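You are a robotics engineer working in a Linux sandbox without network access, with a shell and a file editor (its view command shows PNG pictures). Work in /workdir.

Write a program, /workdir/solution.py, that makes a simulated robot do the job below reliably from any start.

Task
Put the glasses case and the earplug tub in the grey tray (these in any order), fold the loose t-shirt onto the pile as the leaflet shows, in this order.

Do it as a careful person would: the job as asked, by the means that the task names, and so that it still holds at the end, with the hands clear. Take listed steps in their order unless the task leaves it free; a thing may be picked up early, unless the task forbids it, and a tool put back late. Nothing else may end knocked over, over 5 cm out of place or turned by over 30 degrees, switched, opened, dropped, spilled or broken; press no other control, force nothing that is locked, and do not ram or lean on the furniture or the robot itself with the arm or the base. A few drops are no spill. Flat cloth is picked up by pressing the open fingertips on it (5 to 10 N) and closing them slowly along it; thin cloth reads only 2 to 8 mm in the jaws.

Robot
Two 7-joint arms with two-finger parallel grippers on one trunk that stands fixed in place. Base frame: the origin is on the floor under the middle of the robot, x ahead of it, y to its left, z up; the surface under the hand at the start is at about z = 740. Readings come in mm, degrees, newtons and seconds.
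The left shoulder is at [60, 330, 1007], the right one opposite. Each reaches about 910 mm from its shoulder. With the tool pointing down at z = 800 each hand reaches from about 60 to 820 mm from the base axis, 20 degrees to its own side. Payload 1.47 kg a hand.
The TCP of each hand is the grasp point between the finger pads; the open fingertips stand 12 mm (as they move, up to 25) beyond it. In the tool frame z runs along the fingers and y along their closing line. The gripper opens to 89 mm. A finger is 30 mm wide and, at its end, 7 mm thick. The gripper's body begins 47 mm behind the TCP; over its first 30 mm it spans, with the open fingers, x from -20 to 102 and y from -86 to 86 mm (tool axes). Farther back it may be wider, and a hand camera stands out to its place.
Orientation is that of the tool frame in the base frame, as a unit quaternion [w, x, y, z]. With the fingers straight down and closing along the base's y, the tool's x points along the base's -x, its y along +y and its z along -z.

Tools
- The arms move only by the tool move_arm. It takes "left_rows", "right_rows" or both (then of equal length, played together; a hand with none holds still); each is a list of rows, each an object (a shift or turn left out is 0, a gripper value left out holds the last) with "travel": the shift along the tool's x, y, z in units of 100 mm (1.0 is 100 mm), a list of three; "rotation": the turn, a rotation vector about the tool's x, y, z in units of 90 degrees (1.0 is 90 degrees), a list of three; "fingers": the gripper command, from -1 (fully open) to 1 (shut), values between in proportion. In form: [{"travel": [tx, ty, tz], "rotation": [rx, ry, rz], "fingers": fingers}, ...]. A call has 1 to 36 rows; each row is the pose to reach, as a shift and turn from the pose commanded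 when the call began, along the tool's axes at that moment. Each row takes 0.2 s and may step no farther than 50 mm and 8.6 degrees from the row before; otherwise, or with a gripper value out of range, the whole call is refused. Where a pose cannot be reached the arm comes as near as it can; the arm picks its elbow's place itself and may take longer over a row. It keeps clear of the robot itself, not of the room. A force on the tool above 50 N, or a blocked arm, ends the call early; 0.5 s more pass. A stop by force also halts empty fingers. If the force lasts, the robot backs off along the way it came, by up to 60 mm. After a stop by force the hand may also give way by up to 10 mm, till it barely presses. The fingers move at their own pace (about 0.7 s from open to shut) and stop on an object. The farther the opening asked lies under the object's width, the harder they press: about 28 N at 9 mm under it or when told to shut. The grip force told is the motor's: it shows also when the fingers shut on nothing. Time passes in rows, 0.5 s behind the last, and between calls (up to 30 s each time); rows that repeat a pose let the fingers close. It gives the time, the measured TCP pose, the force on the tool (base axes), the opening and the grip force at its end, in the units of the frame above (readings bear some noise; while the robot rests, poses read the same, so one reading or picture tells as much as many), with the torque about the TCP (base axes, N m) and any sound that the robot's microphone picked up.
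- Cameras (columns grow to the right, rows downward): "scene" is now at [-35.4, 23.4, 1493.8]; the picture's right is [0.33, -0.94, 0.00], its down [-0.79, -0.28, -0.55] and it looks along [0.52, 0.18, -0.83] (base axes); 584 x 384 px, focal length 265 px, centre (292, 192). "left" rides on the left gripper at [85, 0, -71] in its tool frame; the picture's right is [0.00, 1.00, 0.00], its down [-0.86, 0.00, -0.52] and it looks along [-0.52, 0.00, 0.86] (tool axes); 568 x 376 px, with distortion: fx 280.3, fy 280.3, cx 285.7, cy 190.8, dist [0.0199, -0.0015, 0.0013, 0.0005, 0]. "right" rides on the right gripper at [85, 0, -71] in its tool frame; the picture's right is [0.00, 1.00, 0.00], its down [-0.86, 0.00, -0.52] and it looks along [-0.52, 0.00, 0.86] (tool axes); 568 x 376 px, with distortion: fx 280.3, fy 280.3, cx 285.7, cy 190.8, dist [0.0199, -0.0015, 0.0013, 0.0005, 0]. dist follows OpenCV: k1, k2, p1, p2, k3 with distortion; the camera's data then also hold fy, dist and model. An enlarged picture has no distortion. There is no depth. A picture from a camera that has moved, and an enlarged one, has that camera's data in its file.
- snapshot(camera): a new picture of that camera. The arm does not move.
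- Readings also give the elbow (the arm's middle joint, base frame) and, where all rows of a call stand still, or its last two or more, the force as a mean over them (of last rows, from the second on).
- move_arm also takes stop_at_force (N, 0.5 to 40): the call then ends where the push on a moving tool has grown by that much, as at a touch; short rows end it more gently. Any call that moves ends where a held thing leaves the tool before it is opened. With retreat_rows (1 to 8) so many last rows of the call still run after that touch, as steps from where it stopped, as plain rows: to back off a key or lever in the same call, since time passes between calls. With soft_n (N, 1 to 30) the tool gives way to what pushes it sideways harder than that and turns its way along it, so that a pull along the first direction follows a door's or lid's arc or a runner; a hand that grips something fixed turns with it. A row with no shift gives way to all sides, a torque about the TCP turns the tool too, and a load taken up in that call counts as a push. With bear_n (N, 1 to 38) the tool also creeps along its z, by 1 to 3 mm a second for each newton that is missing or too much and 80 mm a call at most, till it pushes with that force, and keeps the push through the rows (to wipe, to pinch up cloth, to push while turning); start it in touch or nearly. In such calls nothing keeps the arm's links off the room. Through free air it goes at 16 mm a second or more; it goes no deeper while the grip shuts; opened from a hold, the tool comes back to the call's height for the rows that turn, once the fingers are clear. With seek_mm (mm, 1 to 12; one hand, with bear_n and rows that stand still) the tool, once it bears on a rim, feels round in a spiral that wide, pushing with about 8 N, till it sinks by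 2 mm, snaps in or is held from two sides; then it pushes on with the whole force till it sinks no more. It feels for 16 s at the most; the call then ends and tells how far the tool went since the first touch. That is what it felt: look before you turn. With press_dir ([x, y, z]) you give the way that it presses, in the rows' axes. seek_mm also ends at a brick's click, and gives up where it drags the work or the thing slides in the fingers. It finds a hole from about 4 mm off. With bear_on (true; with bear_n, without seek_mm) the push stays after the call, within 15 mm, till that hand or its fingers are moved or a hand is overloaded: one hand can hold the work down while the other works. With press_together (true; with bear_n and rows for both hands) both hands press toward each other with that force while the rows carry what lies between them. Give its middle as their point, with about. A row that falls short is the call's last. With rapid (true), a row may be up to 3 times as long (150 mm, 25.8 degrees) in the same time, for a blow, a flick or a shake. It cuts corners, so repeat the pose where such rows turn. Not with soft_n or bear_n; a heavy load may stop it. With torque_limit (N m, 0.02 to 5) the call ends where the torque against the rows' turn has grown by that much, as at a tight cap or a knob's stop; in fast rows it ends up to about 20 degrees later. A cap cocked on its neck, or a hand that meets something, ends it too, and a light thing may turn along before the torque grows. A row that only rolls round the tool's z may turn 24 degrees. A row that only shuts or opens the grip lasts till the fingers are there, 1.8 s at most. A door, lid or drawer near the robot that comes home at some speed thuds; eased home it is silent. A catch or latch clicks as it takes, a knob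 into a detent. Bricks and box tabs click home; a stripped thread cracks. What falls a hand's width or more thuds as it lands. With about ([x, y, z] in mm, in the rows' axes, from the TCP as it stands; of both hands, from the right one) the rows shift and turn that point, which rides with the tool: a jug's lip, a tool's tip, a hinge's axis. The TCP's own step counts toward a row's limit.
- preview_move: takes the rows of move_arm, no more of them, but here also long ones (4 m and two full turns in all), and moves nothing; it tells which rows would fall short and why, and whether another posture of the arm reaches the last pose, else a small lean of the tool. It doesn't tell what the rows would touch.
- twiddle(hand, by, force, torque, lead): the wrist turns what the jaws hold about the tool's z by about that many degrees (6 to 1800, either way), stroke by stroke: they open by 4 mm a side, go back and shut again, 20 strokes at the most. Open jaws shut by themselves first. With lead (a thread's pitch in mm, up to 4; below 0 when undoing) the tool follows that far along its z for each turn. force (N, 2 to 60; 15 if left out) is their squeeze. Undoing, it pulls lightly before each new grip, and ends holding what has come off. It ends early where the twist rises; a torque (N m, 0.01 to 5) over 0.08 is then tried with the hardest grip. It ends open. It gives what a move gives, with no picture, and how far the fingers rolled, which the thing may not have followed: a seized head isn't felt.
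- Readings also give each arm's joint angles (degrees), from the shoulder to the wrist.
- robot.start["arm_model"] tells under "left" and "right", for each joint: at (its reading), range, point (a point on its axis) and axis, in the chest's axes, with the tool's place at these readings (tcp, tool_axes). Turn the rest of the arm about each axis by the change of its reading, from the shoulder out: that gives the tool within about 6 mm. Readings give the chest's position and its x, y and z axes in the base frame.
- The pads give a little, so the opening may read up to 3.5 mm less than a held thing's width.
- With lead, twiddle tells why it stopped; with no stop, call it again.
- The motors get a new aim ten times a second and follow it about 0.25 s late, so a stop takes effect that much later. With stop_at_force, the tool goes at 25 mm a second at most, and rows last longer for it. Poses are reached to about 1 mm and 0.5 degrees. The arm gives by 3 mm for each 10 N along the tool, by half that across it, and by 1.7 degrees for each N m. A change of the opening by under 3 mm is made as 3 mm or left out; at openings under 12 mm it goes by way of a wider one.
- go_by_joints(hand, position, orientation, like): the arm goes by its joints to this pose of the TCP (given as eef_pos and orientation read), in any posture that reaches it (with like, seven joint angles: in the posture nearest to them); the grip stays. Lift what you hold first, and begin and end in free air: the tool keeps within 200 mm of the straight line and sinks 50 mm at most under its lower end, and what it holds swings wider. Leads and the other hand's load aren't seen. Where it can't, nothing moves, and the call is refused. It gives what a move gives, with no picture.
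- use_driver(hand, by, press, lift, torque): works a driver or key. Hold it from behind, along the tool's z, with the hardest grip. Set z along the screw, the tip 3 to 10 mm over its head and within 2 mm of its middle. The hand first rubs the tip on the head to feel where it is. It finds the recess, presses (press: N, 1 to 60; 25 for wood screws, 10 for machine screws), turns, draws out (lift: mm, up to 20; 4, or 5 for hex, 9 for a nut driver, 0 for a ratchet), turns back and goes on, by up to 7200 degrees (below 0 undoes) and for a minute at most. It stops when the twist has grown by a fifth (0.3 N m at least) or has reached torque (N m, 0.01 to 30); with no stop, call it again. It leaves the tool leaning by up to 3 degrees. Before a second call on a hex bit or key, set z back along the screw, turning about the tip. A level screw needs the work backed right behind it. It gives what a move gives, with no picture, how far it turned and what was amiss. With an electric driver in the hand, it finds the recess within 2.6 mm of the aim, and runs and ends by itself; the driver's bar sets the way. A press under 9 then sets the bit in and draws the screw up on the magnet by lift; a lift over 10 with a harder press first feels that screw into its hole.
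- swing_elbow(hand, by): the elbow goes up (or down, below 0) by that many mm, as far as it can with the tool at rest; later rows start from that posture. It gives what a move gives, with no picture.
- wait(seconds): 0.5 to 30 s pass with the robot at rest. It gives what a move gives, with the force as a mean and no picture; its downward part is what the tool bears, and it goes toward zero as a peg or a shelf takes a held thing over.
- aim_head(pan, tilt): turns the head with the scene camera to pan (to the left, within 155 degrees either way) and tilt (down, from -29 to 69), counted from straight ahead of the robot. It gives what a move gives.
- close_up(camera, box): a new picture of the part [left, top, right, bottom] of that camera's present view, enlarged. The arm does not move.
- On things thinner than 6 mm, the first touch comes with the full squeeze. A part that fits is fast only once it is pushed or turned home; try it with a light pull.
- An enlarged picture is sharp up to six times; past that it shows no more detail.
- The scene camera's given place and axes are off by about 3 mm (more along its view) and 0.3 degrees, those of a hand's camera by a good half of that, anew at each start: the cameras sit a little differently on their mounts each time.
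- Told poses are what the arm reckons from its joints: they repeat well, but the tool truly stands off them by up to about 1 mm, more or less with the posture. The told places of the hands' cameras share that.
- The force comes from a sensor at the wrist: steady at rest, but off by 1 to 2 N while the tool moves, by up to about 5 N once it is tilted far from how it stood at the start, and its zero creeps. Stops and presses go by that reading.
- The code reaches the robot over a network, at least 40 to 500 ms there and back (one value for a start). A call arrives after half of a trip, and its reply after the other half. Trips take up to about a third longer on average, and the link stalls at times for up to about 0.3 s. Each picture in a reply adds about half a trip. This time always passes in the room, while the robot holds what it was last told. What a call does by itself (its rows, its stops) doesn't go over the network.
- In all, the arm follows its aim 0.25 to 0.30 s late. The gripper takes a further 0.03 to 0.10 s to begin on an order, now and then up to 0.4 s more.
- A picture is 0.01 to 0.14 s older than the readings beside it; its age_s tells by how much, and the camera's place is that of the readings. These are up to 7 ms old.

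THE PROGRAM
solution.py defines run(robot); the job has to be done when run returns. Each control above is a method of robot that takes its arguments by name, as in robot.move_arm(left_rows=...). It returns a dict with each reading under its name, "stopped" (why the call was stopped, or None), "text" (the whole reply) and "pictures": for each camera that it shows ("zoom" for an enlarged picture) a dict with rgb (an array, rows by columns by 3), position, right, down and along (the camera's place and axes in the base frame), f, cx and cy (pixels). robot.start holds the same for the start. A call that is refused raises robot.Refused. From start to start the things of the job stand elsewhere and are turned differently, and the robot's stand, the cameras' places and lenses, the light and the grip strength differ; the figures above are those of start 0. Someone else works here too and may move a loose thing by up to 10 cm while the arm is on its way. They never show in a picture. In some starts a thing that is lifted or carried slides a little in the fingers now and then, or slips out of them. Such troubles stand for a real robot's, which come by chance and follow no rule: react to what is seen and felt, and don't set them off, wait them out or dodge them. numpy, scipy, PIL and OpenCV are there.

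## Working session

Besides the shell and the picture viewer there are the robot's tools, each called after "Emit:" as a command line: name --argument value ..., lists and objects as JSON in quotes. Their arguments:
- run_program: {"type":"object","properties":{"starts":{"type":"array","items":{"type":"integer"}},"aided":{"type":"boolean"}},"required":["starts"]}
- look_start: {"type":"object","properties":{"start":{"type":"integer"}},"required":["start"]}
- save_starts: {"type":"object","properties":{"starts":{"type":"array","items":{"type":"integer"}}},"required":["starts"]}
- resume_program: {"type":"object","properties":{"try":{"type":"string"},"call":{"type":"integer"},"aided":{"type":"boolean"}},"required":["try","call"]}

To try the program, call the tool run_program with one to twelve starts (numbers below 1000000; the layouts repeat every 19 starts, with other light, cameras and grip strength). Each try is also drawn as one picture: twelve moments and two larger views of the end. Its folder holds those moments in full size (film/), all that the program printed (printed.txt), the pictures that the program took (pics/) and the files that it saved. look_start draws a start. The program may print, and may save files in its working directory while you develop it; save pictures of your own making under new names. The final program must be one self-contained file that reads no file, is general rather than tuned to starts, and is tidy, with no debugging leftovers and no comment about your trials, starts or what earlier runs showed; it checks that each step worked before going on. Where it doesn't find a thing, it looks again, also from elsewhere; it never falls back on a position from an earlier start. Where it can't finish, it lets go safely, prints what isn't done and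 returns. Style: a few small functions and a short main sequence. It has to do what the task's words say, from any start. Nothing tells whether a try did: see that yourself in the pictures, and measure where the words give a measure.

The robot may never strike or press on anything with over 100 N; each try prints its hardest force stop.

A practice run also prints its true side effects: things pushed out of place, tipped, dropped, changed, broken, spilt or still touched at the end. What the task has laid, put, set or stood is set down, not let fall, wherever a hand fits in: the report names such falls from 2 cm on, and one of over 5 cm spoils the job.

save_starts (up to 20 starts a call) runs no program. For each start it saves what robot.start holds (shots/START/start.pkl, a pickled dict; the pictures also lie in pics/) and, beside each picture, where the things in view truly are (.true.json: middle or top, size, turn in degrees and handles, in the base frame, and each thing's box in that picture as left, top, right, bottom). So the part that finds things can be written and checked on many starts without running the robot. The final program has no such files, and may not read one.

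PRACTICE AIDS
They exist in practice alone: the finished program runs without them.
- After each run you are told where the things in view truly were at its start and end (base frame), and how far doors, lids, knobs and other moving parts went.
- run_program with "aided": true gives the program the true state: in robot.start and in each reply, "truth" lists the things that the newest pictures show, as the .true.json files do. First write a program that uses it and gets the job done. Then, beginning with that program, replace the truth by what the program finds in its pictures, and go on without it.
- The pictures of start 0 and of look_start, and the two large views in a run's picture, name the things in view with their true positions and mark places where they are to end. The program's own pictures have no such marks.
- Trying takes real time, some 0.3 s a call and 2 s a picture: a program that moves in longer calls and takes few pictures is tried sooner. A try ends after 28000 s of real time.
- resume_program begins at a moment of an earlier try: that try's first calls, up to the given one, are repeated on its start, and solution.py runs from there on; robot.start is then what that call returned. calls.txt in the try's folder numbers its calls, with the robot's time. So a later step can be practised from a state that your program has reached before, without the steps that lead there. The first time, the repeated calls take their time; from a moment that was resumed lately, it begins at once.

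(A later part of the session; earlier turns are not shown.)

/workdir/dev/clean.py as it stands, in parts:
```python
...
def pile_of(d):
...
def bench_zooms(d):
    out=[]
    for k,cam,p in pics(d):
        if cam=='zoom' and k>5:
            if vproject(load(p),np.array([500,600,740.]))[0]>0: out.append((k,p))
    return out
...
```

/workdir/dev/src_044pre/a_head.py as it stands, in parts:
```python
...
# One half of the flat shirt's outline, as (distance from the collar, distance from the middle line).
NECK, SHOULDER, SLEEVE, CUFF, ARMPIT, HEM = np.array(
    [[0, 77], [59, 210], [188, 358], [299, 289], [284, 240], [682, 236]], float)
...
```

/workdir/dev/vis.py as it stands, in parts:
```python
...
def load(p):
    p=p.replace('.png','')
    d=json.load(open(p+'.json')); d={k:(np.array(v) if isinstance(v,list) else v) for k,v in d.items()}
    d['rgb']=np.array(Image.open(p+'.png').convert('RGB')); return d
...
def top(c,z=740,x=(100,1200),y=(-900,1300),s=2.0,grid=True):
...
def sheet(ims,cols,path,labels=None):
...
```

View /tmp/a.png

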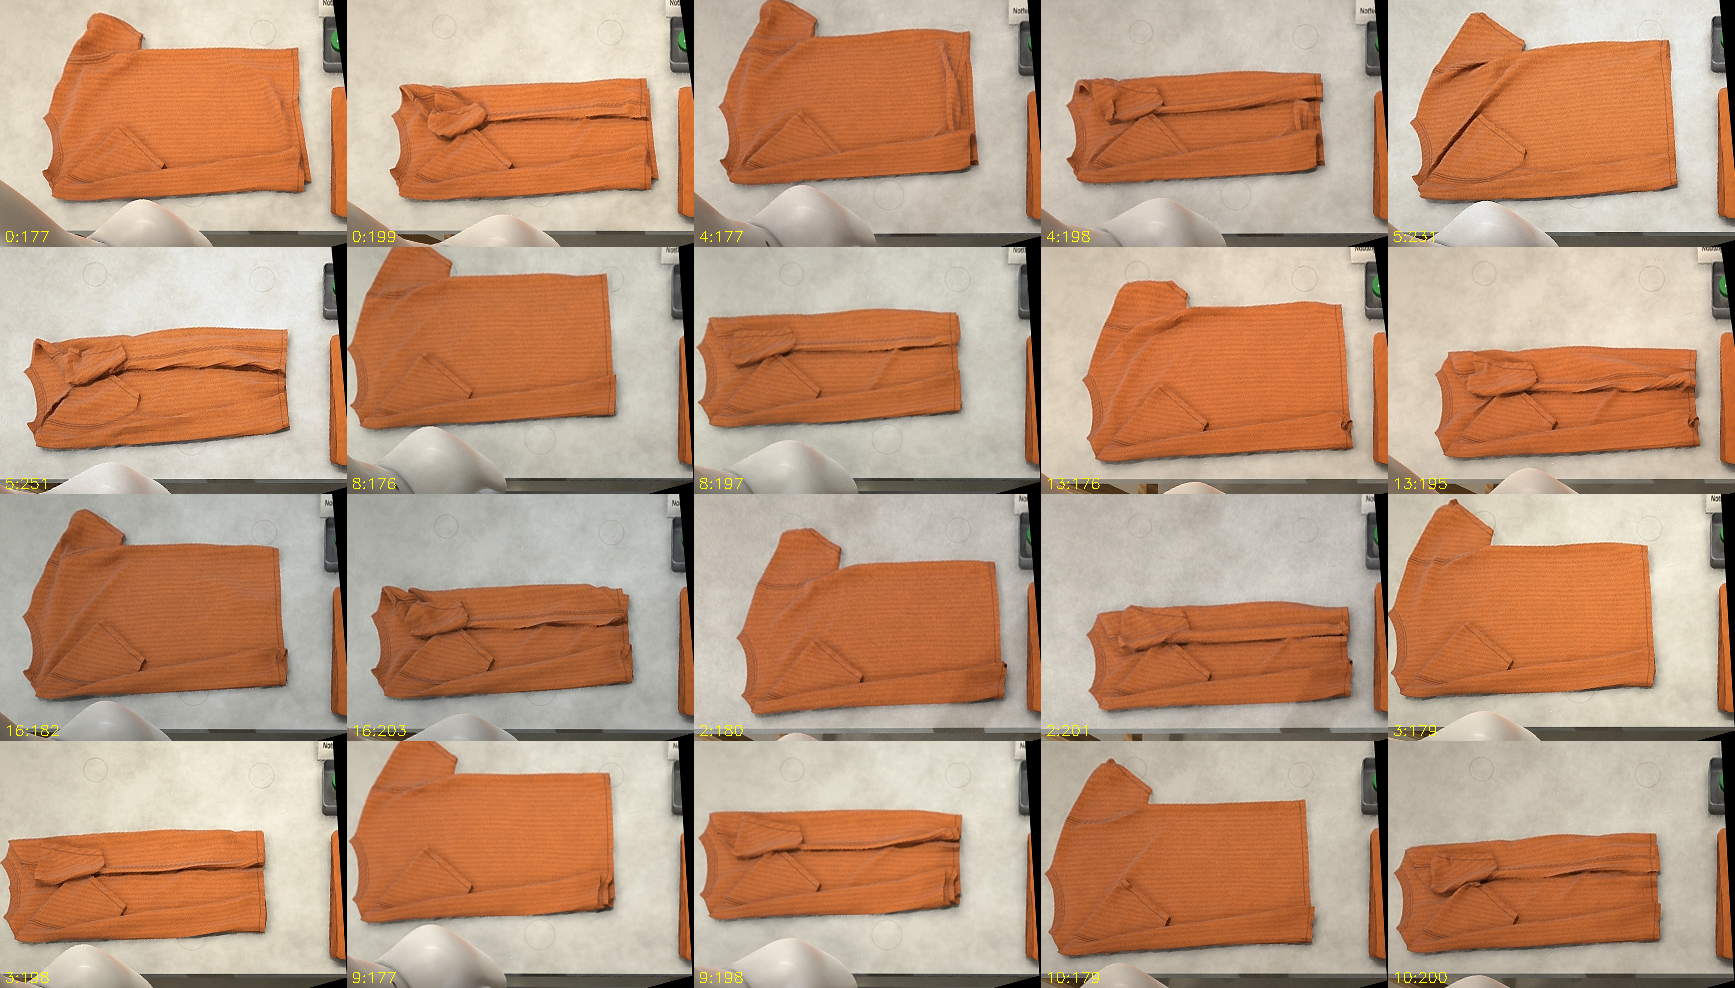

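```bash
cd /workdir; python3 - <<'E'
import ast,builtins,symtable,re
src=open('solution.py').read()
import importlib.util
sp=importlib.util.spec_from_file_location('s','solution.py'); m=importlib.util.module_from_spec(sp); sp.loader.exec_module(m)
def walk(t):
    for s in t.get_symbols():
        if s.is_global() and s.is_referenced() and not hasattr(m,s.get_name()) and not hasattr(builtins,s.get_name()): print('undefined',t.get_name(),s.get_name())
    for c in t.get_children(): walk(c)
walk(symtable.symtable(src,'s','exec'))
for n in vars(m):
    if not n.startswith('__') and len(re.findall(r'\b'+n+r'\b',src))<2: print('unused',n)
E
grep -n "#" solution.py | grep -v -- "-----"; cd /tmp/fk; timeout 250 python3 /workdir/dev/fake.py 043_start2 2>&1 | tail -5; cp /workdir/solution.py /workdir/dev/solution_044.py; cp -r /workdir/dev/src /workdir/dev/src_044; python3 -c "print([(n,n%19) for n in (2014,2015,2019,2020,2021,2025,2026,2027,2028,2029,2031,2032)])"
```

```text
unused CUFF
unused run
20:# One half of the flat shirt's outline, as (distance from the collar, distance from the middle line).
410:TIP = 24.0  # how far the shut fingertips stand beyond the TCP
599:CARRY_Z = PILE_Z + 14  # the underside of a carried thing, low so that a slip does no harm
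600:GRIP_Z = 6  # the fingertips above that underside
694:FOLDS = {LEFT: 132.0, RIGHT: 126.0}  # half the strip's width at the shoulders and at the hem; it spreads later on
695:GATHERED = 18.0  # how much cloth a pinch takes in from either side
696:HEM_GRIP = 116.0  # from the collar's tips to where the fingers set the hem down
697:PACKET_GRIP = 123.0  # from the collar's tips to where the fingers take the folded shirt
698:HANGING = 269.0  # the length of the folded shirt below the fingers
699:LATEST_ATTEMPT, LATEST_SPREAD = 1200, 1420  # seconds after which no new attempt or spreading is begun
873:    span = np.clip(np.linalg.norm(grips[LEFT] - grips[RIGHT]) + 24, 607, 630)  # taut, or the fold would bow out
902:    if arms.width(RIGHT) < 2.3:  # only the very edge is in the fingers
960:    slant = 0.7 * np.clip(bearing(grips[LEFT] - grips[RIGHT]) - heading, -6, 6)  # keeps both sides equally taut
bumps t=374 [array([-128.,  -88.])]
bumps t=404 [array([-124.,  -88.]), array([ -70., -100.])]
bumps t=426 []
flaws t=426 []
Done.
[(2014, 0), (2015, 1), (2019, 5), (2020, 6), (2021, 7), (2025, 11), (2026, 12), (2027, 13), (2028, 14), (2029, 15), (2031, 17), (2032, 18)]
```

```bash
cd /workdir; sed -i 's/NECK, SHOULDER, SLEEVE, CUFF, ARMPIT, HEM = np.array($/NECK, SHOULDER, SLEEVE, ARMPIT, HEM = np.array([[0, 77], [59, 210], [188, 358], [284, 240], [682, 236]], float)/; /^    \[\[0, 77\], \[59, 210\], \[188, 358\], \[299, 289\]/d' dev/src/a_head.py; sed -n 18,24p dev/src/a_head.py; python3 dev/build.py final; python3 -c "import solution as s; print(s.ARMPIT, s.HEM, s.SLEEVE)"; cp solution.py dev/solution_044.py; cp dev/src/a_head.py dev/src_044/
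```

```text
TRAY_LENGTH, TRAY_WIDTH, TRAY_RIM_Z, TRAY_FLOOR_Z = 260.0, 120.0, 770.0, 744.0

# One half of the flat shirt's outline, as (distance from the collar, distance from the middle line).
NECK, SHOULDER, SLEEVE, ARMPIT, HEM = np.array([[0, 77], [59, 210], [188, 358], [284, 240], [682, 236]], float)


class Setback(Exception):
1119 lines
[284. 240.] [682. 236.] [188. 358.]
```

Emit:
run_program --starts '[2014,2015,2019,2020,2021,2025,2026,2027,2028,2029,2031,2032]' --aided false

```text
start 2014: the program ran to its end; ended at 535 s after 286 calls; force stops 0; side effects: none; picture: runs/044_start2014/film.png
truly, at the start (base frame, mm): glasses case middle [378.0, -100.0, 799.0], turned -78.0 degrees; grey tray inside top [718.0, -80.0, 744.0], turned -90.0 degrees; earplug tub middle [488.0, -80.0, 796.0], turned -90.0 degrees; orange work t-shirt middle [486.0, 316.0, 761.0], its own corners (two of the hem, then the upper outer ends) [[383.0, 340.0, 761.0], [433.0, 302.0, 759.0], [383.0, 331.0, 741.0], [348.0, 510.0, 741.0]], the middle of its top edge [558.0, 447.0, 741.0], 25% lying open; folded work t-shirt middle [452.0, -114.0, 769.0], turned -89.0 degrees; folded work t-shirt middle [469.0, -109.0, 749.0], turned -91.0 degrees; grey tray middle [718.0, -80.0, 755.0], turned -90.0 degrees
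truly, at the end (base frame, mm): glasses case middle [719.0, -116.0, 764.0], turned -90.0 degrees; grey tray inside top [718.0, -80.0, 744.0], turned -90.0 degrees; earplug tub middle [715.0, 7.0, 761.0], turned -13.0 degrees; orange work t-shirt middle [448.0, -110.0, 792.0], its own corners (two of the hem, then the upper outer ends) [[571.0, -47.0, 786.0], [560.0, -140.0, 784.0], [469.0, -80.0, 791.0], [561.0, -19.0, 788.0]], the middle of its top edge [641.0, -103.0, 776.0], 29% lying open; folded work t-shirt middle [452.0, -114.0, 769.0], turned -89.0 degrees; folded work t-shirt middle [469.0, -109.0, 749.0], turned -91.0 degrees; grey tray middle [718.0, -80.0, 755.0], turned -90.0 degrees
Done.

start 2015: the program ran to its end; ended at 512 s after 241 calls; force stops 0; side effects: none; picture: runs/044_start2015/film.png
truly, at the start (base frame, mm): glasses case middle [328.0, -250.0, 799.0], turned -78.0 degrees; grey tray inside top [668.0, -230.0, 744.0], turned -90.0 degrees; earplug tub middle [438.0, -230.0, 796.0], turned -90.0 degrees; orange work t-shirt middle [458.0, 262.0, 761.0], its own corners (two of the hem, then the upper outer ends) [[353.0, 258.0, 761.0], [410.0, 234.0, 759.0], [355.0, 250.0, 741.0], [274.0, 413.0, 741.0]], the middle of its top edge [493.0, 407.0, 741.0], 25% lying open; folded work t-shirt middle [402.0, -264.0, 769.0], turned -89.0 degrees; folded work t-shirt middle [419.0, -259.0, 749.0], turned -91.0 degrees; grey tray middle [668.0, -230.0, 755.0], turned -90.0 degrees; t-shirt leaflet middle [847.0, -266.0, 873.0], turned -90.0 degrees
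truly, at the end (base frame, mm): glasses case middle [664.0, -264.0, 764.0], turned -90.0 degrees; grey tray inside top [668.0, -230.0, 744.0], turned -90.0 degrees; earplug tub middle [664.0, -143.0, 761.0], turned -11.0 degrees; orange work t-shirt middle [392.0, -262.0, 791.0], its own corners (two of the hem, then the upper outer ends) [[525.0, -204.0, 786.0], [506.0, -309.0, 786.0], [385.0, -228.0, 801.0], [487.0, -209.0, 801.0]], the middle of its top edge [558.0, -251.0, 781.0], 28% lying open; folded work t-shirt middle [402.0, -264.0, 769.0], turned -89.0 degrees; folded work t-shirt middle [419.0, -259.0, 749.0], turned -91.0 degrees; grey tray middle [668.0, -230.0, 755.0], turned -90.0 degrees
Done.

start 2019: the program ran to its end; ended at 537 s after 249 calls; force stops 0; side effects: none; picture: runs/044_start2019/film.png
truly, at the start (base frame, mm): glasses case middle [377.0, -197.0, 799.0], turned -77.0 degrees; grey tray inside top [718.0, -180.0, 744.0], turned -90.0 degrees; earplug tub middle [487.0, -176.0, 796.0], turned -89.0 degrees; orange work t-shirt middle [536.0, 233.0, 761.0], its own corners (two of the hem, then the upper outer ends) [[438.0, 270.0, 761.0], [481.0, 226.0, 759.0], [437.0, 262.0, 741.0], [426.0, 444.0, 741.0]], the middle of its top edge [625.0, 354.0, 741.0], 25% lying open; folded work t-shirt middle [451.0, -210.0, 769.0], turned -88.0 degrees; folded work t-shirt middle [468.0, -204.0, 749.0], turned -91.0 degrees; grey tray middle [718.0, -180.0, 755.0], turned -90.0 degrees
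truly, at the end (base frame, mm): glasses case middle [717.0, -216.0, 764.0], turned -90.0 degrees; grey tray inside top [718.0, -180.0, 744.0], turned -90.0 degrees; earplug tub middle [717.0, -98.0, 761.0], turned -12.0 degrees; orange work t-shirt middle [449.0, -198.0, 791.0], its own corners (two of the hem, then the upper outer ends) [[603.0, -132.0, 789.0], [583.0, -257.0, 795.0], [440.0, -164.0, 798.0], [551.0, -136.0, 794.0]], the middle of its top edge [613.0, -200.0, 782.0], 27% lying open; folded work t-shirt middle [451.0, -210.0, 769.0], turned -88.0 degrees; folded work t-shirt middle [468.0, -204.0, 749.0], turned -91.0 degrees; grey tray middle [718.0, -180.0, 755.0], turned -90.0 degrees
Done.

start 2020: the program ran to its end; ended at 532 s after 262 calls; force stops 0; side effects: none; picture: runs/044_start2020/film.png
truly, at the start (base frame, mm): glasses case middle [427.0, -228.0, 799.0], turned -77.0 degrees; grey tray inside top [768.0, -230.0, 744.0], turned -90.0 degrees; earplug tub middle [537.0, -207.0, 796.0], turned -89.0 degrees; orange work t-shirt middle [487.0, 246.0, 761.0], its own corners (two of the hem, then the upper outer ends) [[387.0, 279.0, 761.0], [432.0, 237.0, 759.0], [386.0, 271.0, 741.0], [367.0, 452.0, 741.0]], the middle of its top edge [571.0, 370.0, 741.0], 25% lying open; folded work t-shirt middle [501.0, -241.0, 769.0], turned -88.0 degrees; folded work t-shirt middle [518.0, -235.0, 749.0], turned -91.0 degrees; grey tray middle [768.0, -230.0, 755.0], turned -90.0 degrees
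truly, at the end (base frame, mm): glasses case middle [767.0, -264.0, 764.0], turned -90.0 degrees; grey tray inside top [768.0, -230.0, 744.0], turned -90.0 degrees; earplug tub middle [765.0, -148.0, 761.0], turned -11.0 degrees; orange work t-shirt middle [493.0, -237.0, 792.0], its own corners (two of the hem, then the upper outer ends) [[642.0, -180.0, 785.0], [588.0, -325.0, 796.0], [494.0, -202.0, 803.0], [593.0, -162.0, 795.0]], the middle of its top edge [667.0, -232.0, 781.0], 28% lying open; folded work t-shirt middle [501.0, -241.0, 769.0], turned -88.0 degrees; folded work t-shirt middle [518.0, -235.0, 749.0], turned -91.0 degrees; grey tray middle [768.0, -230.0, 755.0], turned -90.0 degrees
Done.

start 2021: the program ran to its end; ended at 1721 s after 837 calls; force stops 0; side effects: none; picture: runs/044_start2021/film.png
truly, at the start (base frame, mm): glasses case middle [328.0, -200.0, 799.0], turned -78.0 degrees; grey tray inside top [668.0, -180.0, 744.0], turned -90.0 degrees; earplug tub middle [438.0, -180.0, 796.0], turned -90.0 degrees; orange work t-shirt middle [420.0, 316.0, 761.0], its own corners (two of the hem, then the upper outer ends) [[324.0, 358.0, 761.0], [366.0, 312.0, 759.0], [323.0, 350.0, 741.0], [321.0, 532.0, 741.0]], the middle of its top edge [516.0, 432.0, 741.0], 25% lying open; folded work t-shirt middle [402.0, -214.0, 769.0], turned -89.0 degrees; folded work t-shirt middle [419.0, -209.0, 749.0], turned -91.0 degrees; grey tray middle [668.0, -180.0, 755.0], turned -90.0 degrees
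truly, at the end (base frame, mm): glasses case middle [666.0, -216.0, 764.0], turned -90.0 degrees; grey tray inside top [668.0, -180.0, 744.0], turned -90.0 degrees; earplug tub middle [667.0, -95.0, 761.0], turned -12.0 degrees; orange work t-shirt middle [400.0, -206.0, 792.0], its own corners (two of the hem, then the upper outer ends) [[527.0, -128.0, 791.0], [496.0, -268.0, 783.0], [374.0, -182.0, 789.0], [498.0, -122.0, 795.0]], the middle of its top edge [560.0, -201.0, 781.0], 27% lying open; folded work t-shirt middle [402.0, -214.0, 769.0], turned -89.0 degrees; folded work t-shirt middle [419.0, -209.0, 749.0], turned -91.0 degrees; grey tray middle [668.0, -180.0, 755.0], turned -90.0 degrees
Setback with the t-shirt: it is not the pile's size.
Setback with the t-shirt: the shirt does not lie flat.
Setback with the t-shirt: a hand holds no cloth.
Setback with the t-shirt: it is not the pile's size.
Giving up: the t-shirt does not lie neatly on the pile. Not done: t-shirt onto the pile.

start 2025: the program ran to its end; ended at 1620 s after 771 calls; force stops 0; side effects: none; picture: runs/044_start2025/film.png
truly, at the start (base frame, mm): glasses case middle [328.0, -250.0, 799.0], turned -78.0 degrees; grey tray inside top [668.0, -230.0, 744.0], turned -90.0 degrees; earplug tub middle [438.0, -230.0, 796.0], turned -90.0 degrees; orange work t-shirt middle [486.0, 234.0, 761.0], its own corners (two of the hem, then the upper outer ends) [[381.0, 231.0, 761.0], [438.0, 206.0, 759.0], [383.0, 222.0, 741.0], [304.0, 386.0, 741.0]], the middle of its top edge [523.0, 379.0, 741.0], 25% lying open; folded work t-shirt middle [402.0, -264.0, 769.0], turned -89.0 degrees; grey tray middle [668.0, -230.0, 755.0], turned -90.0 degrees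; folded work t-shirt middle [419.0, -259.0, 749.0], turned -91.0 degrees; t-shirt leaflet middle [845.0, -235.0, 873.0], turned -89.0 degrees
truly, at the end (base frame, mm): glasses case middle [667.0, -264.0, 764.0], turned -90.0 degrees; grey tray inside top [668.0, -230.0, 744.0], turned -90.0 degrees; earplug tub middle [665.0, -145.0, 761.0], turned -11.0 degrees; orange work t-shirt middle [399.0, -258.0, 790.0], its own corners (two of the hem, then the upper outer ends) [[531.0, -197.0, 789.0], [512.0, -321.0, 785.0], [418.0, -208.0, 801.0], [500.0, -183.0, 791.0]], the middle of its top edge [586.0, -249.0, 780.0], 29% lying open; folded work t-shirt middle [403.0, -264.0, 769.0], turned -89.0 degrees; folded work t-shirt middle [419.0, -259.0, 749.0], turned -91.0 degrees; grey tray middle [668.0, -230.0, 755.0], turned -90.0 degrees
Setback with the t-shirt: it is not the pile's size, something stands up.
Setback with the t-shirt: a hand holds no cloth.
Setback with the t-shirt: something stands up.
Giving up: the t-shirt does not lie neatly on the pile. Not done: t-shirt onto the pile.

start 2026: the program ran to its end; ended at 572 s after 267 calls; force stops 0; side effects: none; picture: runs/044_start2026/film.png
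truly, at the start (base frame, mm): glasses case middle [378.0, -200.0, 799.0], turned -78.0 degrees; grey tray inside top [718.0, -180.0, 744.0], turned -90.0 degrees; earplug tub middle [488.0, -180.0, 796.0], turned -90.0 degrees; orange work t-shirt middle [543.0, 250.0, 761.0], its own corners (two of the hem, then the upper outer ends) [[445.0, 288.0, 761.0], [488.0, 243.0, 759.0], [444.0, 279.0, 741.0], [433.0, 461.0, 741.0]], the middle of its top edge [633.0, 370.0, 741.0], 25% lying open; folded work t-shirt middle [452.0, -214.0, 769.0], turned -89.0 degrees; folded work t-shirt middle [469.0, -209.0, 749.0], turned -91.0 degrees; grey tray middle [718.0, -180.0, 755.0], turned -90.0 degrees
truly, at the end (base frame, mm): glasses case middle [719.0, -216.0, 764.0], turned -90.0 degrees; grey tray inside top [718.0, -180.0, 744.0], turned -90.0 degrees; earplug tub middle [719.0, -98.0, 761.0], turned -12.0 degrees; orange work t-shirt middle [445.0, -212.0, 791.0], its own corners (two of the hem, then the upper outer ends) [[599.0, -116.0, 786.0], [597.0, -262.0, 781.0], [429.0, -189.0, 794.0], [537.0, -111.0, 789.0]], the middle of its top edge [594.0, -206.0, 781.0], 27% lying open; folded work t-shirt middle [452.0, -214.0, 769.0], turned -89.0 degrees; folded work t-shirt middle [469.0, -209.0, 749.0], turned -91.0 degrees; grey tray middle [718.0, -180.0, 755.0], turned -90.0 degrees
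Done.

start 2027: the program ran to its end; ended at 1209 s after 510 calls; force stops 0; side effects: none; picture: runs/044_start2027/film.png
truly, at the start (base frame, mm): glasses case middle [428.0, -100.0, 799.0], turned -78.0 degrees; grey tray inside top [768.0, -80.0, 744.0], turned -90.0 degrees; earplug tub middle [538.0, -80.0, 796.0], turned -90.0 degrees; orange work t-shirt middle [578.0, 365.0, 761.0], its own corners (two of the hem, then the upper outer ends) [[476.0, 391.0, 761.0], [524.0, 352.0, 759.0], [476.0, 382.0, 741.0], [443.0, 562.0, 741.0]], the middle of its top edge [652.0, 495.0, 741.0], 25% lying open; folded work t-shirt middle [502.0, -114.0, 769.0], turned -89.0 degrees; folded work t-shirt middle [519.0, -109.0, 749.0], turned -91.0 degrees
truly, at the end (base frame, mm): glasses case middle [762.0, -114.0, 764.0], turned -94.0 degrees; grey tray inside top [768.0, -80.0, 744.0], turned -90.0 degrees; earplug tub middle [760.0, 3.0, 761.0], turned -13.0 degrees; orange work t-shirt middle [517.0, -102.0, 795.0], its own corners (two of the hem, then the upper outer ends) [[613.0, -32.0, 797.0], [630.0, -178.0, 781.0], [557.0, -57.0, 810.0], [597.0, -29.0, 806.0]], the middle of its top edge [693.0, -88.0, 766.0], 27% lying open; folded work t-shirt middle [502.0, -114.0, 769.0], turned -89.0 degrees; folded work t-shirt middle [519.0, -109.0, 749.0], turned -91.0 degrees
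Setback with the earplug tub: the earplug tub is nowhere to be seen.
Setback with the t-shirt: the shirt, 673 by 294, is not a straight strip.
Setback with the t-shirt: it came apart on the pile.
Giving up: the t-shirt does not lie neatly on the pile. Not done: t-shirt onto the pile.

start 2028: the program ran to its end; ended at 601 s after 313 calls; force stops 0; side effects: none; picture: runs/044_start2028/film.png
truly, at the start (base frame, mm): glasses case middle [328.0, -150.0, 799.0], turned -78.0 degrees; grey tray inside top [668.0, -130.0, 744.0], turned -90.0 degrees; earplug tub middle [438.0, -130.0, 796.0], turned -90.0 degrees; orange work t-shirt middle [465.0, 343.0, 761.0], its own corners (two of the hem, then the upper outer ends) [[360.0, 343.0, 761.0], [417.0, 317.0, 759.0], [362.0, 335.0, 741.0], [288.0, 501.0, 741.0]], the middle of its top edge [507.0, 487.0, 741.0], 25% lying open; folded work t-shirt middle [402.0, -164.0, 769.0], turned -89.0 degrees; folded work t-shirt middle [419.0, -159.0, 749.0], turned -91.0 degrees; grey tray middle [668.0, -130.0, 755.0], turned -90.0 degrees
truly, at the end (base frame, mm): glasses case middle [667.0, -166.0, 764.0], turned -90.0 degrees; grey tray inside top [668.0, -130.0, 744.0], turned -90.0 degrees; earplug tub middle [667.0, -46.0, 761.0], turned -12.0 degrees; orange work t-shirt middle [392.0, -160.0, 790.0], its own corners (two of the hem, then the upper outer ends) [[512.0, -94.0, 786.0], [522.0, -196.0, 784.0], [394.0, -123.0, 788.0], [485.0, -93.0, 792.0]], the middle of its top edge [564.0, -161.0, 781.0], 29% lying open; folded work t-shirt middle [402.0, -163.0, 769.0], turned -89.0 degrees; folded work t-shirt middle [419.0, -159.0, 749.0], turned -91.0 degrees; grey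 tray middle [668.0, -130.0, 755.0], turned -90.0 degrees
Done.

start 2029: the program ran to its end; ended at 497 s after 268 calls; force stops 0; side effects: none; picture: runs/044_start2029/film.png
truly, at the start (base frame, mm): glasses case middle [428.0, -250.0, 799.0], turned -78.0 degrees; grey tray inside top [768.0, -230.0, 744.0], turned -90.0 degrees; earplug tub middle [538.0, -230.0, 796.0], turned -90.0 degrees; orange work t-shirt middle [495.0, 243.0, 761.0], its own corners (two of the hem, then the upper outer ends) [[396.0, 278.0, 761.0], [440.0, 235.0, 759.0], [395.0, 270.0, 741.0], [380.0, 451.0, 741.0]], the middle of its top edge [581.0, 366.0, 741.0], 25% lying open; folded work t-shirt middle [502.0, -264.0, 769.0], turned -89.0 degrees; folded work t-shirt middle [519.0, -259.0, 749.0], turned -91.0 degrees; grey tray middle [768.0, -230.0, 755.0], turned -90.0 degrees
truly, at the end (base frame, mm): glasses case middle [766.0, -266.0, 764.0], turned -90.0 degrees; grey tray inside top [768.0, -230.0, 744.0], turned -90.0 degrees; earplug tub middle [762.0, -144.0, 761.0], turned -11.0 degrees; orange work t-shirt middle [494.0, -249.0, 791.0], its own corners (two of the hem, then the upper outer ends) [[645.0, -181.0, 786.0], [622.0, -337.0, 790.0], [485.0, -216.0, 784.0], [599.0, -176.0, 796.0]], the middle of its top edge [664.0, -244.0, 781.0], 29% lying open; folded work t-shirt middle [502.0, -264.0, 769.0], turned -89.0 degrees; folded work t-shirt middle [519.0, -259.0, 749.0], turned -91.0 degrees; grey tray middle [768.0, -230.0, 755.0], turned -90.0 degrees
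Done.

start 2031: the program ran to its end; ended at 553 s after 282 calls; force stops 0; side effects: none; picture: runs/044_start2031/film.png
truly, at the start (base frame, mm): glasses case middle [327.0, -91.0, 799.0], turned -78.0 degrees; grey tray inside top [668.0, -80.0, 744.0], turned -90.0 degrees; earplug tub middle [437.0, -71.0, 796.0], turned -90.0 degrees; orange work t-shirt middle [417.0, 388.0, 761.0], its own corners (two of the hem, then the upper outer ends) [[324.0, 437.0, 761.0], [362.0, 388.0, 759.0], [322.0, 428.0, 741.0], [333.0, 610.0, 741.0]], the middle of its top edge [520.0, 496.0, 741.0], 25% lying open; folded work t-shirt middle [400.0, -105.0, 769.0], turned -89.0 degrees; folded work t-shirt middle [418.0, -99.0, 749.0], turned -91.0 degrees; grey tray middle [668.0, -80.0, 755.0], turned -90.0 degrees
truly, at the end (base frame, mm): glasses case middle [669.0, -116.0, 764.0], turned -90.0 degrees; grey tray inside top [668.0, -80.0, 744.0], turned -90.0 degrees; earplug tub middle [667.0, 2.0, 761.0], turned -11.0 degrees; orange work t-shirt middle [383.0, -105.0, 791.0], its own corners (two of the hem, then the upper outer ends) [[514.0, -50.0, 785.0], [484.0, -157.0, 792.0], [387.0, -53.0, 801.0], [490.0, -21.0, 792.0]], the middle of its top edge [555.0, -105.0, 781.0], 27% lying open; folded work t-shirt middle [401.0, -104.0, 769.0], turned -89.0 degrees; folded work t-shirt middle [418.0, -99.0, 749.0], turned -91.0 degrees; grey tray middle [668.0, -80.0, 755.0], turned -90.0 degrees
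Done.

start 2032: the program ran to its end; ended at 532 s after 294 calls; force stops 0; side effects: none; picture: runs/044_start2032/film.png
truly, at the start (base frame, mm): glasses case middle [328.0, -250.0, 799.0], turned -78.0 degrees; grey tray inside top [668.0, -230.0, 744.0], turned -90.0 degrees; earplug tub middle [438.0, -230.0, 796.0], turned -90.0 degrees; orange work t-shirt middle [478.0, 265.0, 761.0], its own corners (two of the hem, then the upper outer ends) [[376.0, 287.0, 761.0], [425.0, 250.0, 759.0], [376.0, 279.0, 741.0], [338.0, 457.0, 741.0]], the middle of its top edge [549.0, 397.0, 741.0], 25% lying open; folded work t-shirt middle [402.0, -264.0, 769.0], turned -89.0 degrees; folded work t-shirt middle [419.0, -259.0, 749.0], turned -91.0 degrees; grey tray middle [668.0, -230.0, 755.0], turned -90.0 degrees
truly, at the end (base frame, mm): glasses case middle [666.0, -265.0, 764.0], turned -90.0 degrees; grey tray inside top [668.0, -230.0, 744.0], turned -90.0 degrees; earplug tub middle [666.0, -146.0, 761.0], turned -13.0 degrees; orange work t-shirt middle [396.0, -263.0, 792.0], its own corners (two of the hem, then the upper outer ends) [[559.0, -181.0, 787.0], [529.0, -291.0, 783.0], [378.0, -241.0, 784.0], [467.0, -156.0, 794.0]], the middle of its top edge [563.0, -269.0, 781.0], 28% lying open; folded work t-shirt middle [402.0, -264.0, 769.0], turned -89.0 degrees; folded work t-shirt middle [419.0, -259.0, 749.0], turned -91.0 degrees; grey tray middle [668.0, -230.0, 755.0], turned -90.0 degrees
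Done.
```

```bash
cd /workdir; cat dev/clean.py; for d in runs/044_*; do echo $d $(tail -1 $d/calls.txt | cut -c1-30) $(stat -c %y $d/solution.py | cut -c12-19) $(stat -c %y $d/printed.txt | cut -c12-19); done; time python3 dev/clean.py 044; python3 dev/cshow.py 044
```

```text
"""helpers for clean runs (no log)"""
import sys,glob,json,pickle,os; sys.path.insert(0,'/workdir/dev')
import numpy as np, cv2
from vis import load, top, sheet, project as vproject
src=''.join(open(f).read() for f in sorted(glob.glob('/workdir/dev/src/[a-y]_*.py')))
G={}; exec(src,G)
def pics(d):
    out=[]
    for p in glob.glob(d+'/pics/*.png'):
        n=os.path.basename(p); k,cam=n[:-4].split('_')[:2]
        out.append((int(k),cam,p))
    return sorted(out)
def meta(p): return json.load(open(p[:-4]+'.json'))
def pile_of(d):
    c=f'/tmp/pile_{os.path.basename(d)}.pkl'
    if os.path.exists(c): o,a=pickle.load(open(c,'rb')); return G['Frame'](o,a)
    P=pics(d)
    # the right picture just before the first bench zoom
    for i,(k,cam,p) in enumerate(P):
        if cam=='zoom' and i>5:
            z=load(p)
            if vproject(z,np.array([500,600,740.]))[0]>0: break
    r=[p for k,cam,p in P[:i] if cam=='right'][-1]
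    pile=G['find_pile'](load(r)); pickle.dump((pile.origin,pile.angle),open(c,'wb')); return pile
def scan_groups(d):
    P=pics(d); out=[]; run=[]
    for k,cam,p in P:
        if cam=='right' and meta(p)['position'][2]>1200 and k>50:
            run.append((k,p))
            if len(run)==4: out.append(run); run=[]
        else: run=[]
    return out
def bench_zooms(d):
    out=[]
    for k,cam,p in pics(d):
        if cam=='zoom' and k>5:
            if vproject(load(p),np.array([500,600,740.]))[0]>0: out.append((k,p))
    return out
def dirs(run): return sorted(glob.glob(f'/workdir/runs/{run}_start*'),key=lambda d:int(d.split('start')[-1]))
def one(d):
    pile=pile_of(d); out=[]
    for g in scan_groups(d):
        h,rgb=G['relief']([load(p) for k,p in g],pile)
        out.append((d.split('start')[-1],g[0][0],h.astype(np.float32),rgb.astype(np.float32)))
    return out
if __name__=='__main__':
    from multiprocessing import Pool
    r=sys.argv[1]
    with Pool(3) as p: R=sum(p.map(one,dirs(r)),[])
    pickle.dump(R,open(f'/tmp/cscans_{r}.pkl','wb')); print(len(R))
runs/044_start2014 286 534.9 s move_arm 16:12:31 17:00:28
runs/044_start2015 241 511.5 s move_arm 16:11:59 16:55:37
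runs/044_start2019 249 537.2 s move_arm 16:12:34 16:56:16
runs/044_start2020 262 532.2 s move_arm 16:12:31 16:57:23
runs/044_start2021 837 1720.7 s go_by_joints 16:12:34 18:09:00
runs/044_start2025 771 1620.0 s go_by_joints 16:12:29 18:08:08
runs/044_start2026 267 571.7 s move_arm 16:11:57 17:00:14
runs/044_start2027 510 1208.4 s move_arm 16:12:00 17:38:51
runs/044_start2028 313 601.4 s move_arm 16:12:27 17:03:56
runs/044_start2029 268 497.0 s go_by_joints 16:12:00 16:57:56
runs/044_start2031 282 552.7 s move_arm 16:12:01 17:01:48
runs/044_start2032 294 532.1 s go_by_joints 16:12:00 17:00:02
69
2014 243 x [-173.  177.] y [-145.  141.] size [350. 286.] stick(R,L,near,far) [np.float64(6.0), np.float64(4.0), np.float64(6.0), np.float64(18.0)] med 24.0 4 []
2014 270 x [-173.  181.] y [-147.  139.] size [354. 286.] stick(R,L,near,far) [np.float64(6.0), np.float64(2.0), np.float64(6.0), np.float64(26.0)] med 22.0 1 []
2014 285 x [-173.  179.] y [-149.  141.] size [352. 290.] stick(R,L,near,far) [np.float64(8.0), np.float64(3.0), np.float64(6.0), np.float64(26.0)] med 22.0 0 []
2014 301 x [-167.  183.] y [-147.  143.] size [350. 290.] stick(R,L,near,far) [np.float64(4.0), np.float64(4.0), np.float64(2.0), np.float64(30.0)] med 22.0 1 []
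2014 315 x [-167.  185.] y [-147.  143.] size [352. 290.] stick(R,L,near,far) [np.float64(6.0), np.float64(4.0), np.float64(4.0), np.float64(34.0)] med 20.0 0 []
2015 237 x [-175.  155.] y [-161.  137.] size [330. 298.] stick(R,L,near,far) [np.float64(14.0), np.float64(4.0), np.float64(6.0), np.float64(18.0)] med 22.0 1 ["its edges are not on the pile's", "it is not the pile's size", 'something stands up', 'its collar is creased']
2015 251 x [-173.  175.] y [-163.  139.] size [348. 302.] stick(R,L,near,far) [np.float64(18.0), np.float64(6.0), np.float64(4.0), np.float64(28.0)] med 20.0 1 []
2015 270 x [-169.  173.] y [-161.  141.] size [342. 302.] stick(R,L,near,far) [np.float64(18.0), np.float64(6.0), np.float64(2.0), np.float64(24.0)] med 20.0 0 []
2019 236 x [-173.  181.] y [-143.  153.] size [354. 296.] stick(R,L,near,far) [np.float64(6.0), np.float64(8.0), np.float64(6.0), np.float64(24.0)] med 24.0 4 ['its collar is creased']
2019 250 x [-169.  181.] y [-143.  155.] size [350. 298.] stick(R,L,near,far) [np.float64(2.0), np.float64(8.0), np.float64(4.0), np.float64(12.0)] med 24.0 1 []
2019 264 x [-169.  183.] y [-145.  155.] size [352. 300.] stick(R,L,near,far) [np.float64(4.0), np.float64(8.0), np.float64(4.0), np.float64(14.0)] med 24.0 1 []
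2019 278 x [-167.  181.] y [-145.  155.] size [348. 300.] stick(R,L,near,far) [np.float64(6.0), np.float64(8.0), np.float64(2.0), np.float64(15.0)] med 22.0 0 []
2020 235 x [-177.  157.] y [-151.  149.] size [334. 300.] stick(R,L,near,far) [np.float64(10.0), np.float64(6.0), np.float64(10.0), np.float64(12.0)] med 24.0 4 ["it is not the pile's size", 'something stands up', 'its collar is creased']
2020 249 x [-175.  171.] y [-151.  147.] size [346. 298.] stick(R,L,near,far) [np.float64(10.0), np.float64(6.0), np.float64(8.0), np.float64(22.0)] med 22.0 3 []
2020 275 x [-173.  177.] y [-155.  149.] size [350. 304.] stick(R,L,near,far) [np.float64(10.0), np.float64(10.0), np.float64(6.0), np.float64(34.0)] med 22.0 0 []
2020 291 x [-165.  173.] y [-155.  149.] size [338. 304.] stick(R,L,near,far) [np.float64(10.0), np.float64(14.0), np.float64(2.0), np.float64(39.0)] med 22.0 0 []
2021 239 x [-179.  163.] y [-155.  165.] size [342. 320.] stick(R,L,near,far) [np.float64(14.0), np.float64(12.0), np.float64(12.0), np.float64(16.0)] med 26.0 4 ["it is not the pile's size", 'something stands up', 'its collar is creased']
2021 253 x [-179.  183.] y [-155.  165.] size [362. 320.] stick(R,L,near,far) [np.float64(14.0), np.float64(12.0), np.float64(12.0), np.float64(22.0)] med 26.0 4 ["it is not the pile's size"]
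2021 277 x [-177.  183.] y [-155.  163.] size [360. 318.] stick(R,L,near,far) [np.float64(14.0), np.float64(10.0), np.float64(10.0), np.float64(24.0)] med 24.0 2 ["it is not the pile's size"]
2021 295 x [-179.  183.] y [-155.  163.] size [362. 318.] stick(R,L,near,far) [np.float64(14.0), np.float64(10.0), np.float64(14.0), np.float64(24.0)] med 24.0 1 ["it is not the pile's size"]
2021 310 x [-179.  183.] y [-155.  163.] size [362. 318.] stick(R,L,near,far) [np.float64(14.0), np.float64(10.0), np.float64(12.0), np.float64(24.0)] med 24.0 2 ["it is not the pile's size"]
2021 328 x [-179.  181.] y [-157.  161.] size [360. 318.] stick(R,L,near,far) [np.float64(16.0), np.float64(8.0), np.float64(12.0), np.float64(22.0)] med 24.0 2 ["it is not the pile's size"]
2021 342 x [-175.  181.] y [-157.  163.] size [356. 320.] stick(R,L,near,far) [np.float64(16.0), np.float64(10.0), np.float64(8.0), np.float64(22.0)] med 24.0 3 ["it is not the pile's size"]
2021 456 empty
2021 499 empty
2021 791 x [-169.  163.] y [-153.  153.] size [332. 306.] stick(R,L,near,far) [np.float64(5.0), np.float64(8.0), np.float64(4.0), np.float64(16.0)] med 30.0 4 ["it is not the pile's size", 'something stands up', 'its collar is creased']
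2021 804 x [-169.  177.] y [-155.  153.] size [346. 308.] stick(R,L,near,far) [np.float64(6.0), np.float64(10.0), np.float64(4.0), np.float64(22.0)] med 30.0 4 ['something stands up']
2021 833 x [-167.  181.] y [-153.  155.] size [348. 308.] stick(R,L,near,far) [np.float64(4.0), np.float64(12.0), np.float64(2.0), np.float64(23.0)] med 26.0 4 []
2021 858 x [-167.  179.] y [-153.  155.] size [346. 308.] stick(R,L,near,far) [np.float64(6.0), np.float64(10.0), np.float64(2.0), np.float64(22.0)] med 24.0 1 []
2021 871 x [-167.  181.] y [-155.  157.] size [348. 312.] stick(R,L,near,far) [np.float64(10.0), np.float64(14.0), np.float64(2.0), np.float64(24.0)] med 24.0 0 ["it is not the pile's size"]
2025 236 x [-175.  175.] y [-159.  149.] size [350. 308.] stick(R,L,near,far) [np.float64(26.0), np.float64(4.0), np.float64(6.0), np.float64(30.0)] med 20.0 1 []
2025 255 x [-169.  169.] y [-153.  149.] size [338. 302.] stick(R,L,near,far) [np.float64(16.0), np.float64(2.0), np.float64(4.0), np.float64(24.0)] med 22.0 4 []
2025 280 x [-173.  171.] y [-149.  151.] size [344. 300.] stick(R,L,near,far) [np.float64(12.0), np.float64(4.0), np.float64(8.0), np.float64(24.0)] med 18.0 3 []
2025 300 x [-167.  169.] y [-151.  151.] size [336. 302.] stick(R,L,near,far) [np.float64(17.0), np.float64(2.0), np.float64(4.0), np.float64(24.0)] med 16.0 3 ["it is not the pile's size"]
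2025 321 x [-167.  167.] y [-147.  151.] size [334. 298.] stick(R,L,near,far) [np.float64(8.0), np.float64(2.0), np.float64(2.0), np.float64(20.0)] med 16.0 2 ["it is not the pile's size", 'something stands up']
2025 337 x [-169.  169.] y [-149.  151.] size [338. 300.] stick(R,L,near,far) [np.float64(12.0), np.float64(2.0), np.float64(4.0), np.float64(22.0)] med 18.0 3 []
2025 425 empty
2025 708 x [-165.  183.] y [-163.  141.] size [348. 304.] stick(R,L,near,far) [np.float64(15.0), np.float64(6.0), np.float64(6.0), np.float64(38.0)] med 20.0 4 ['something stands up']
2025 732 x [-165.  177.] y [-161.  141.] size [342. 302.] stick(R,L,near,far) [np.float64(12.0), np.float64(6.0), np.float64(4.0), np.float64(32.0)] med 18.0 4 ['something stands up']
2025 757 x [-165.  179.] y [-161.  141.] size [344. 302.] stick(R,L,near,far) [np.float64(14.0), np.float64(6.0), np.float64(4.0), np.float64(36.0)] med 20.0 4 ['something stands up']
2025 779 x [-167.  181.] y [-161.  141.] size [348. 302.] stick(R,L,near,far) [np.float64(14.0), np.float64(4.0), np.float64(4.0), np.float64(34.0)] med 18.0 4 []
2025 804 x [-165.  181.] y [-161.  141.] size [346. 302.] stick(R,L,near,far) [np.float64(12.0), np.float64(4.0), np.float64(6.0), np.float64(40.0)] med 18.0 3 ['something stands up']
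2026 235 x [-171.  163.] y [-157.  155.] size [334. 312.] stick(R,L,near,far) [np.float64(10.0), np.float64(12.0), np.float64(4.0), np.float64(14.0)] med 28.0 4 ["it is not the pile's size", 'something stands up', 'its collar is creased']
2026 249 x [-171.  173.] y [-157.  153.] size [344. 310.] stick(R,L,near,far) [np.float64(8.0), np.float64(12.0), np.float64(6.0), np.float64(26.0)] med 26.0 4 []
2026 280 x [-175.  181.] y [-159.  149.] size [356. 308.] stick(R,L,near,far) [np.float64(10.0), np.float64(8.0), np.float64(8.0), np.float64(26.0)] med 26.0 2 []
2026 298 x [-175.  181.] y [-155.  149.] size [356. 304.] stick(R,L,near,far) [np.float64(6.0), np.float64(8.0), np.float64(8.0), np.float64(26.0)] med 24.0 0 []
2027 329 empty
2027 526 x [-175.  167.] y [-155.  141.] size [342. 296.] stick(R,L,near,far) [np.float64(8.0), np.float64(8.0), np.float64(6.0), np.float64(32.0)] med 24.0 4 ['its collar is creased']
2027 542 x [-163.  205.] y [-141.  135.] size [368. 276.] stick(R,L,near,far) [np.float64(12.0), np.float64(4.0), np.float64(3.0), np.float64(26.0)] med 24.0 4 ['something stands up']
2028 236 x [-177.  155.] y [-153.  143.] size [332. 296.] stick(R,L,near,far) [np.float64(5.0), np.float64(2.0), np.float64(10.0), np.float64(12.0)] med 28.0 4 ["its edges are not on the pile's", "it is not the pile's size", 'something stands up', 'its collar is creased']
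2028 250 x [-177.  179.] y [-151.  143.] size [356. 294.] stick(R,L,near,far) [np.float64(4.0), np.float64(4.0), np.float64(8.0), np.float64(22.0)] med 26.0 4 ['something stands up']
2028 281 x [-171.  187.] y [-153.  145.] size [358. 298.] stick(R,L,near,far) [np.float64(8.0), np.float64(4.0), np.float64(4.0), np.float64(18.0)] med 24.0 4 []
2028 305 x [-171.  187.] y [-153.  145.] size [358. 298.] stick(R,L,near,far) [np.float64(8.0), np.float64(4.0), np.float64(4.0), np.float64(16.0)] med 24.0 4 []
2028 328 x [-175.  189.] y [-153.  145.] size [364. 298.] stick(R,L,near,far) [np.float64(6.0), np.float64(2.0), np.float64(6.0), np.float64(18.0)] med 24.0 2 []
2028 345 x [-177.  187.] y [-153.  145.] size [364. 298.] stick(R,L,near,far) [np.float64(6.0), np.float64(2.0), np.float64(8.0), np.float64(18.0)] med 22.0 1 []
2029 238 x [-181.  169.] y [-147.  157.] size [350. 304.] stick(R,L,near,far) [np.float64(6.0), np.float64(14.0), np.float64(12.0), np.float64(22.0)] med 20.0 2 []
2029 262 x [-169.  171.] y [-147.  159.] size [340. 306.] stick(R,L,near,far) [np.float64(8.0), np.float64(16.0), np.float64(2.0), np.float64(18.0)] med 16.0 1 []
2029 276 x [-177.  175.] y [-149.  157.] size [352. 306.] stick(R,L,near,far) [np.float64(10.0), np.float64(16.0), np.float64(12.0), np.float64(24.0)] med 18.0 2 []
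2029 294 x [-173.  173.] y [-147.  157.] size [346. 304.] stick(R,L,near,far) [np.float64(10.0), np.float64(12.0), np.float64(8.0), np.float64(22.0)] med 18.0 0 []
2031 243 x [-173.  167.] y [-143.  133.] size [340. 276.] stick(R,L,near,far) [np.float64(4.0), np.float64(4.0), np.float64(4.0), np.float64(18.0)] med 28.0 4 ['something stands up']
2031 274 x [-171.  185.] y [-145.  133.] size [356. 278.] stick(R,L,near,far) [np.float64(4.0), np.float64(4.0), np.float64(4.0), np.float64(22.0)] med 26.0 1 []
2031 288 x [-173.  183.] y [-143.  135.] size [356. 278.] stick(R,L,near,far) [np.float64(4.0), np.float64(4.0), np.float64(6.0), np.float64(18.0)] med 26.0 4 []
2031 313 x [-171.  183.] y [-149.  135.] size [354. 284.] stick(R,L,near,far) [np.float64(6.0), np.float64(6.0), np.float64(4.0), np.float64(25.0)] med 24.0 0 []
2032 236 x [-175.  165.] y [-153.  145.] size [340. 298.] stick(R,L,near,far) [np.float64(10.0), np.float64(4.0), np.float64(8.0), np.float64(16.0)] med 24.0 4 ['something stands up', 'its collar is creased']
2032 250 x [-175.  185.] y [-153.  145.] size [360. 298.] stick(R,L,near,far) [np.float64(10.0), np.float64(4.0), np.float64(8.0), np.float64(30.0)] med 24.0 4 []
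2032 274 x [-173.  181.] y [-153.  145.] size [354. 298.] stick(R,L,near,far) [np.float64(6.0), np.float64(2.0), np.float64(8.0), np.float64(28.0)] med 22.0 1 []
2032 289 x [-175.  171.] y [-151.  145.] size [346. 296.] stick(R,L,near,far) [np.float64(4.0), np.float64(2.0), np.float64(10.0), np.float64(20.0)] med 22.0 1 []
2032 308 x [-167.  183.] y [-153.  145.] size [350. 298.] stick(R,L,near,far) [np.float64(8.0), np.float64(2.0), np.float64(2.0), np.float64(22.0)] med 24.0 1 []
2032 323 x [-167.  181.] y [-153.  147.] size [348. 300.] stick(R,L,near,far) [np.float64(10.0), np.float64(2.0), np.float64(4.0), np.float64(21.0)] med 20.0 0 []
real	0m42.280s
user	1m15.883s
sys	0m1.753s
```

```bash
cd /workdir; python3 dev/cshow.py 044 2014:315,2015:270,2019:278,2020:291,2026:298,2028:345,2029:294,2031:313,2032:323,2021:239,2021:342,2021:871,2025:236,2025:255,2025:337,2025:708,2025:804,2027:526,2027:542,2020:235 >/dev/null; python3 - <<'E'
import cv2; a=cv2.imread('/tmp/a.png'); print(a.shape); cv2.imwrite('/tmp/a.png',cv2.resize(a,None,fx=1.2,fy=1.2,interpolation=cv2.INTER_CUBIC))
E
python3 - <<'E'
import sys; sys.path.insert(0,'/workdir/dev')
from clean import *
ims=[];L=[]
for s in ('2021','2025','2027'):
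    d=f'/workdir/runs/044_start{s}'; px,py=pile_of(d).origin
    for k,p in bench_zooms(d):
        ims.append(top(load(p),z=744,x=(px-240,px+400),y=(py+100,py+1000),s=3.4,grid=False)); L.append(f'{s}:{k}')
sheet(ims,7,'/tmp/b.png',L)
E
```

```text
(1200, 1600, 3)
```

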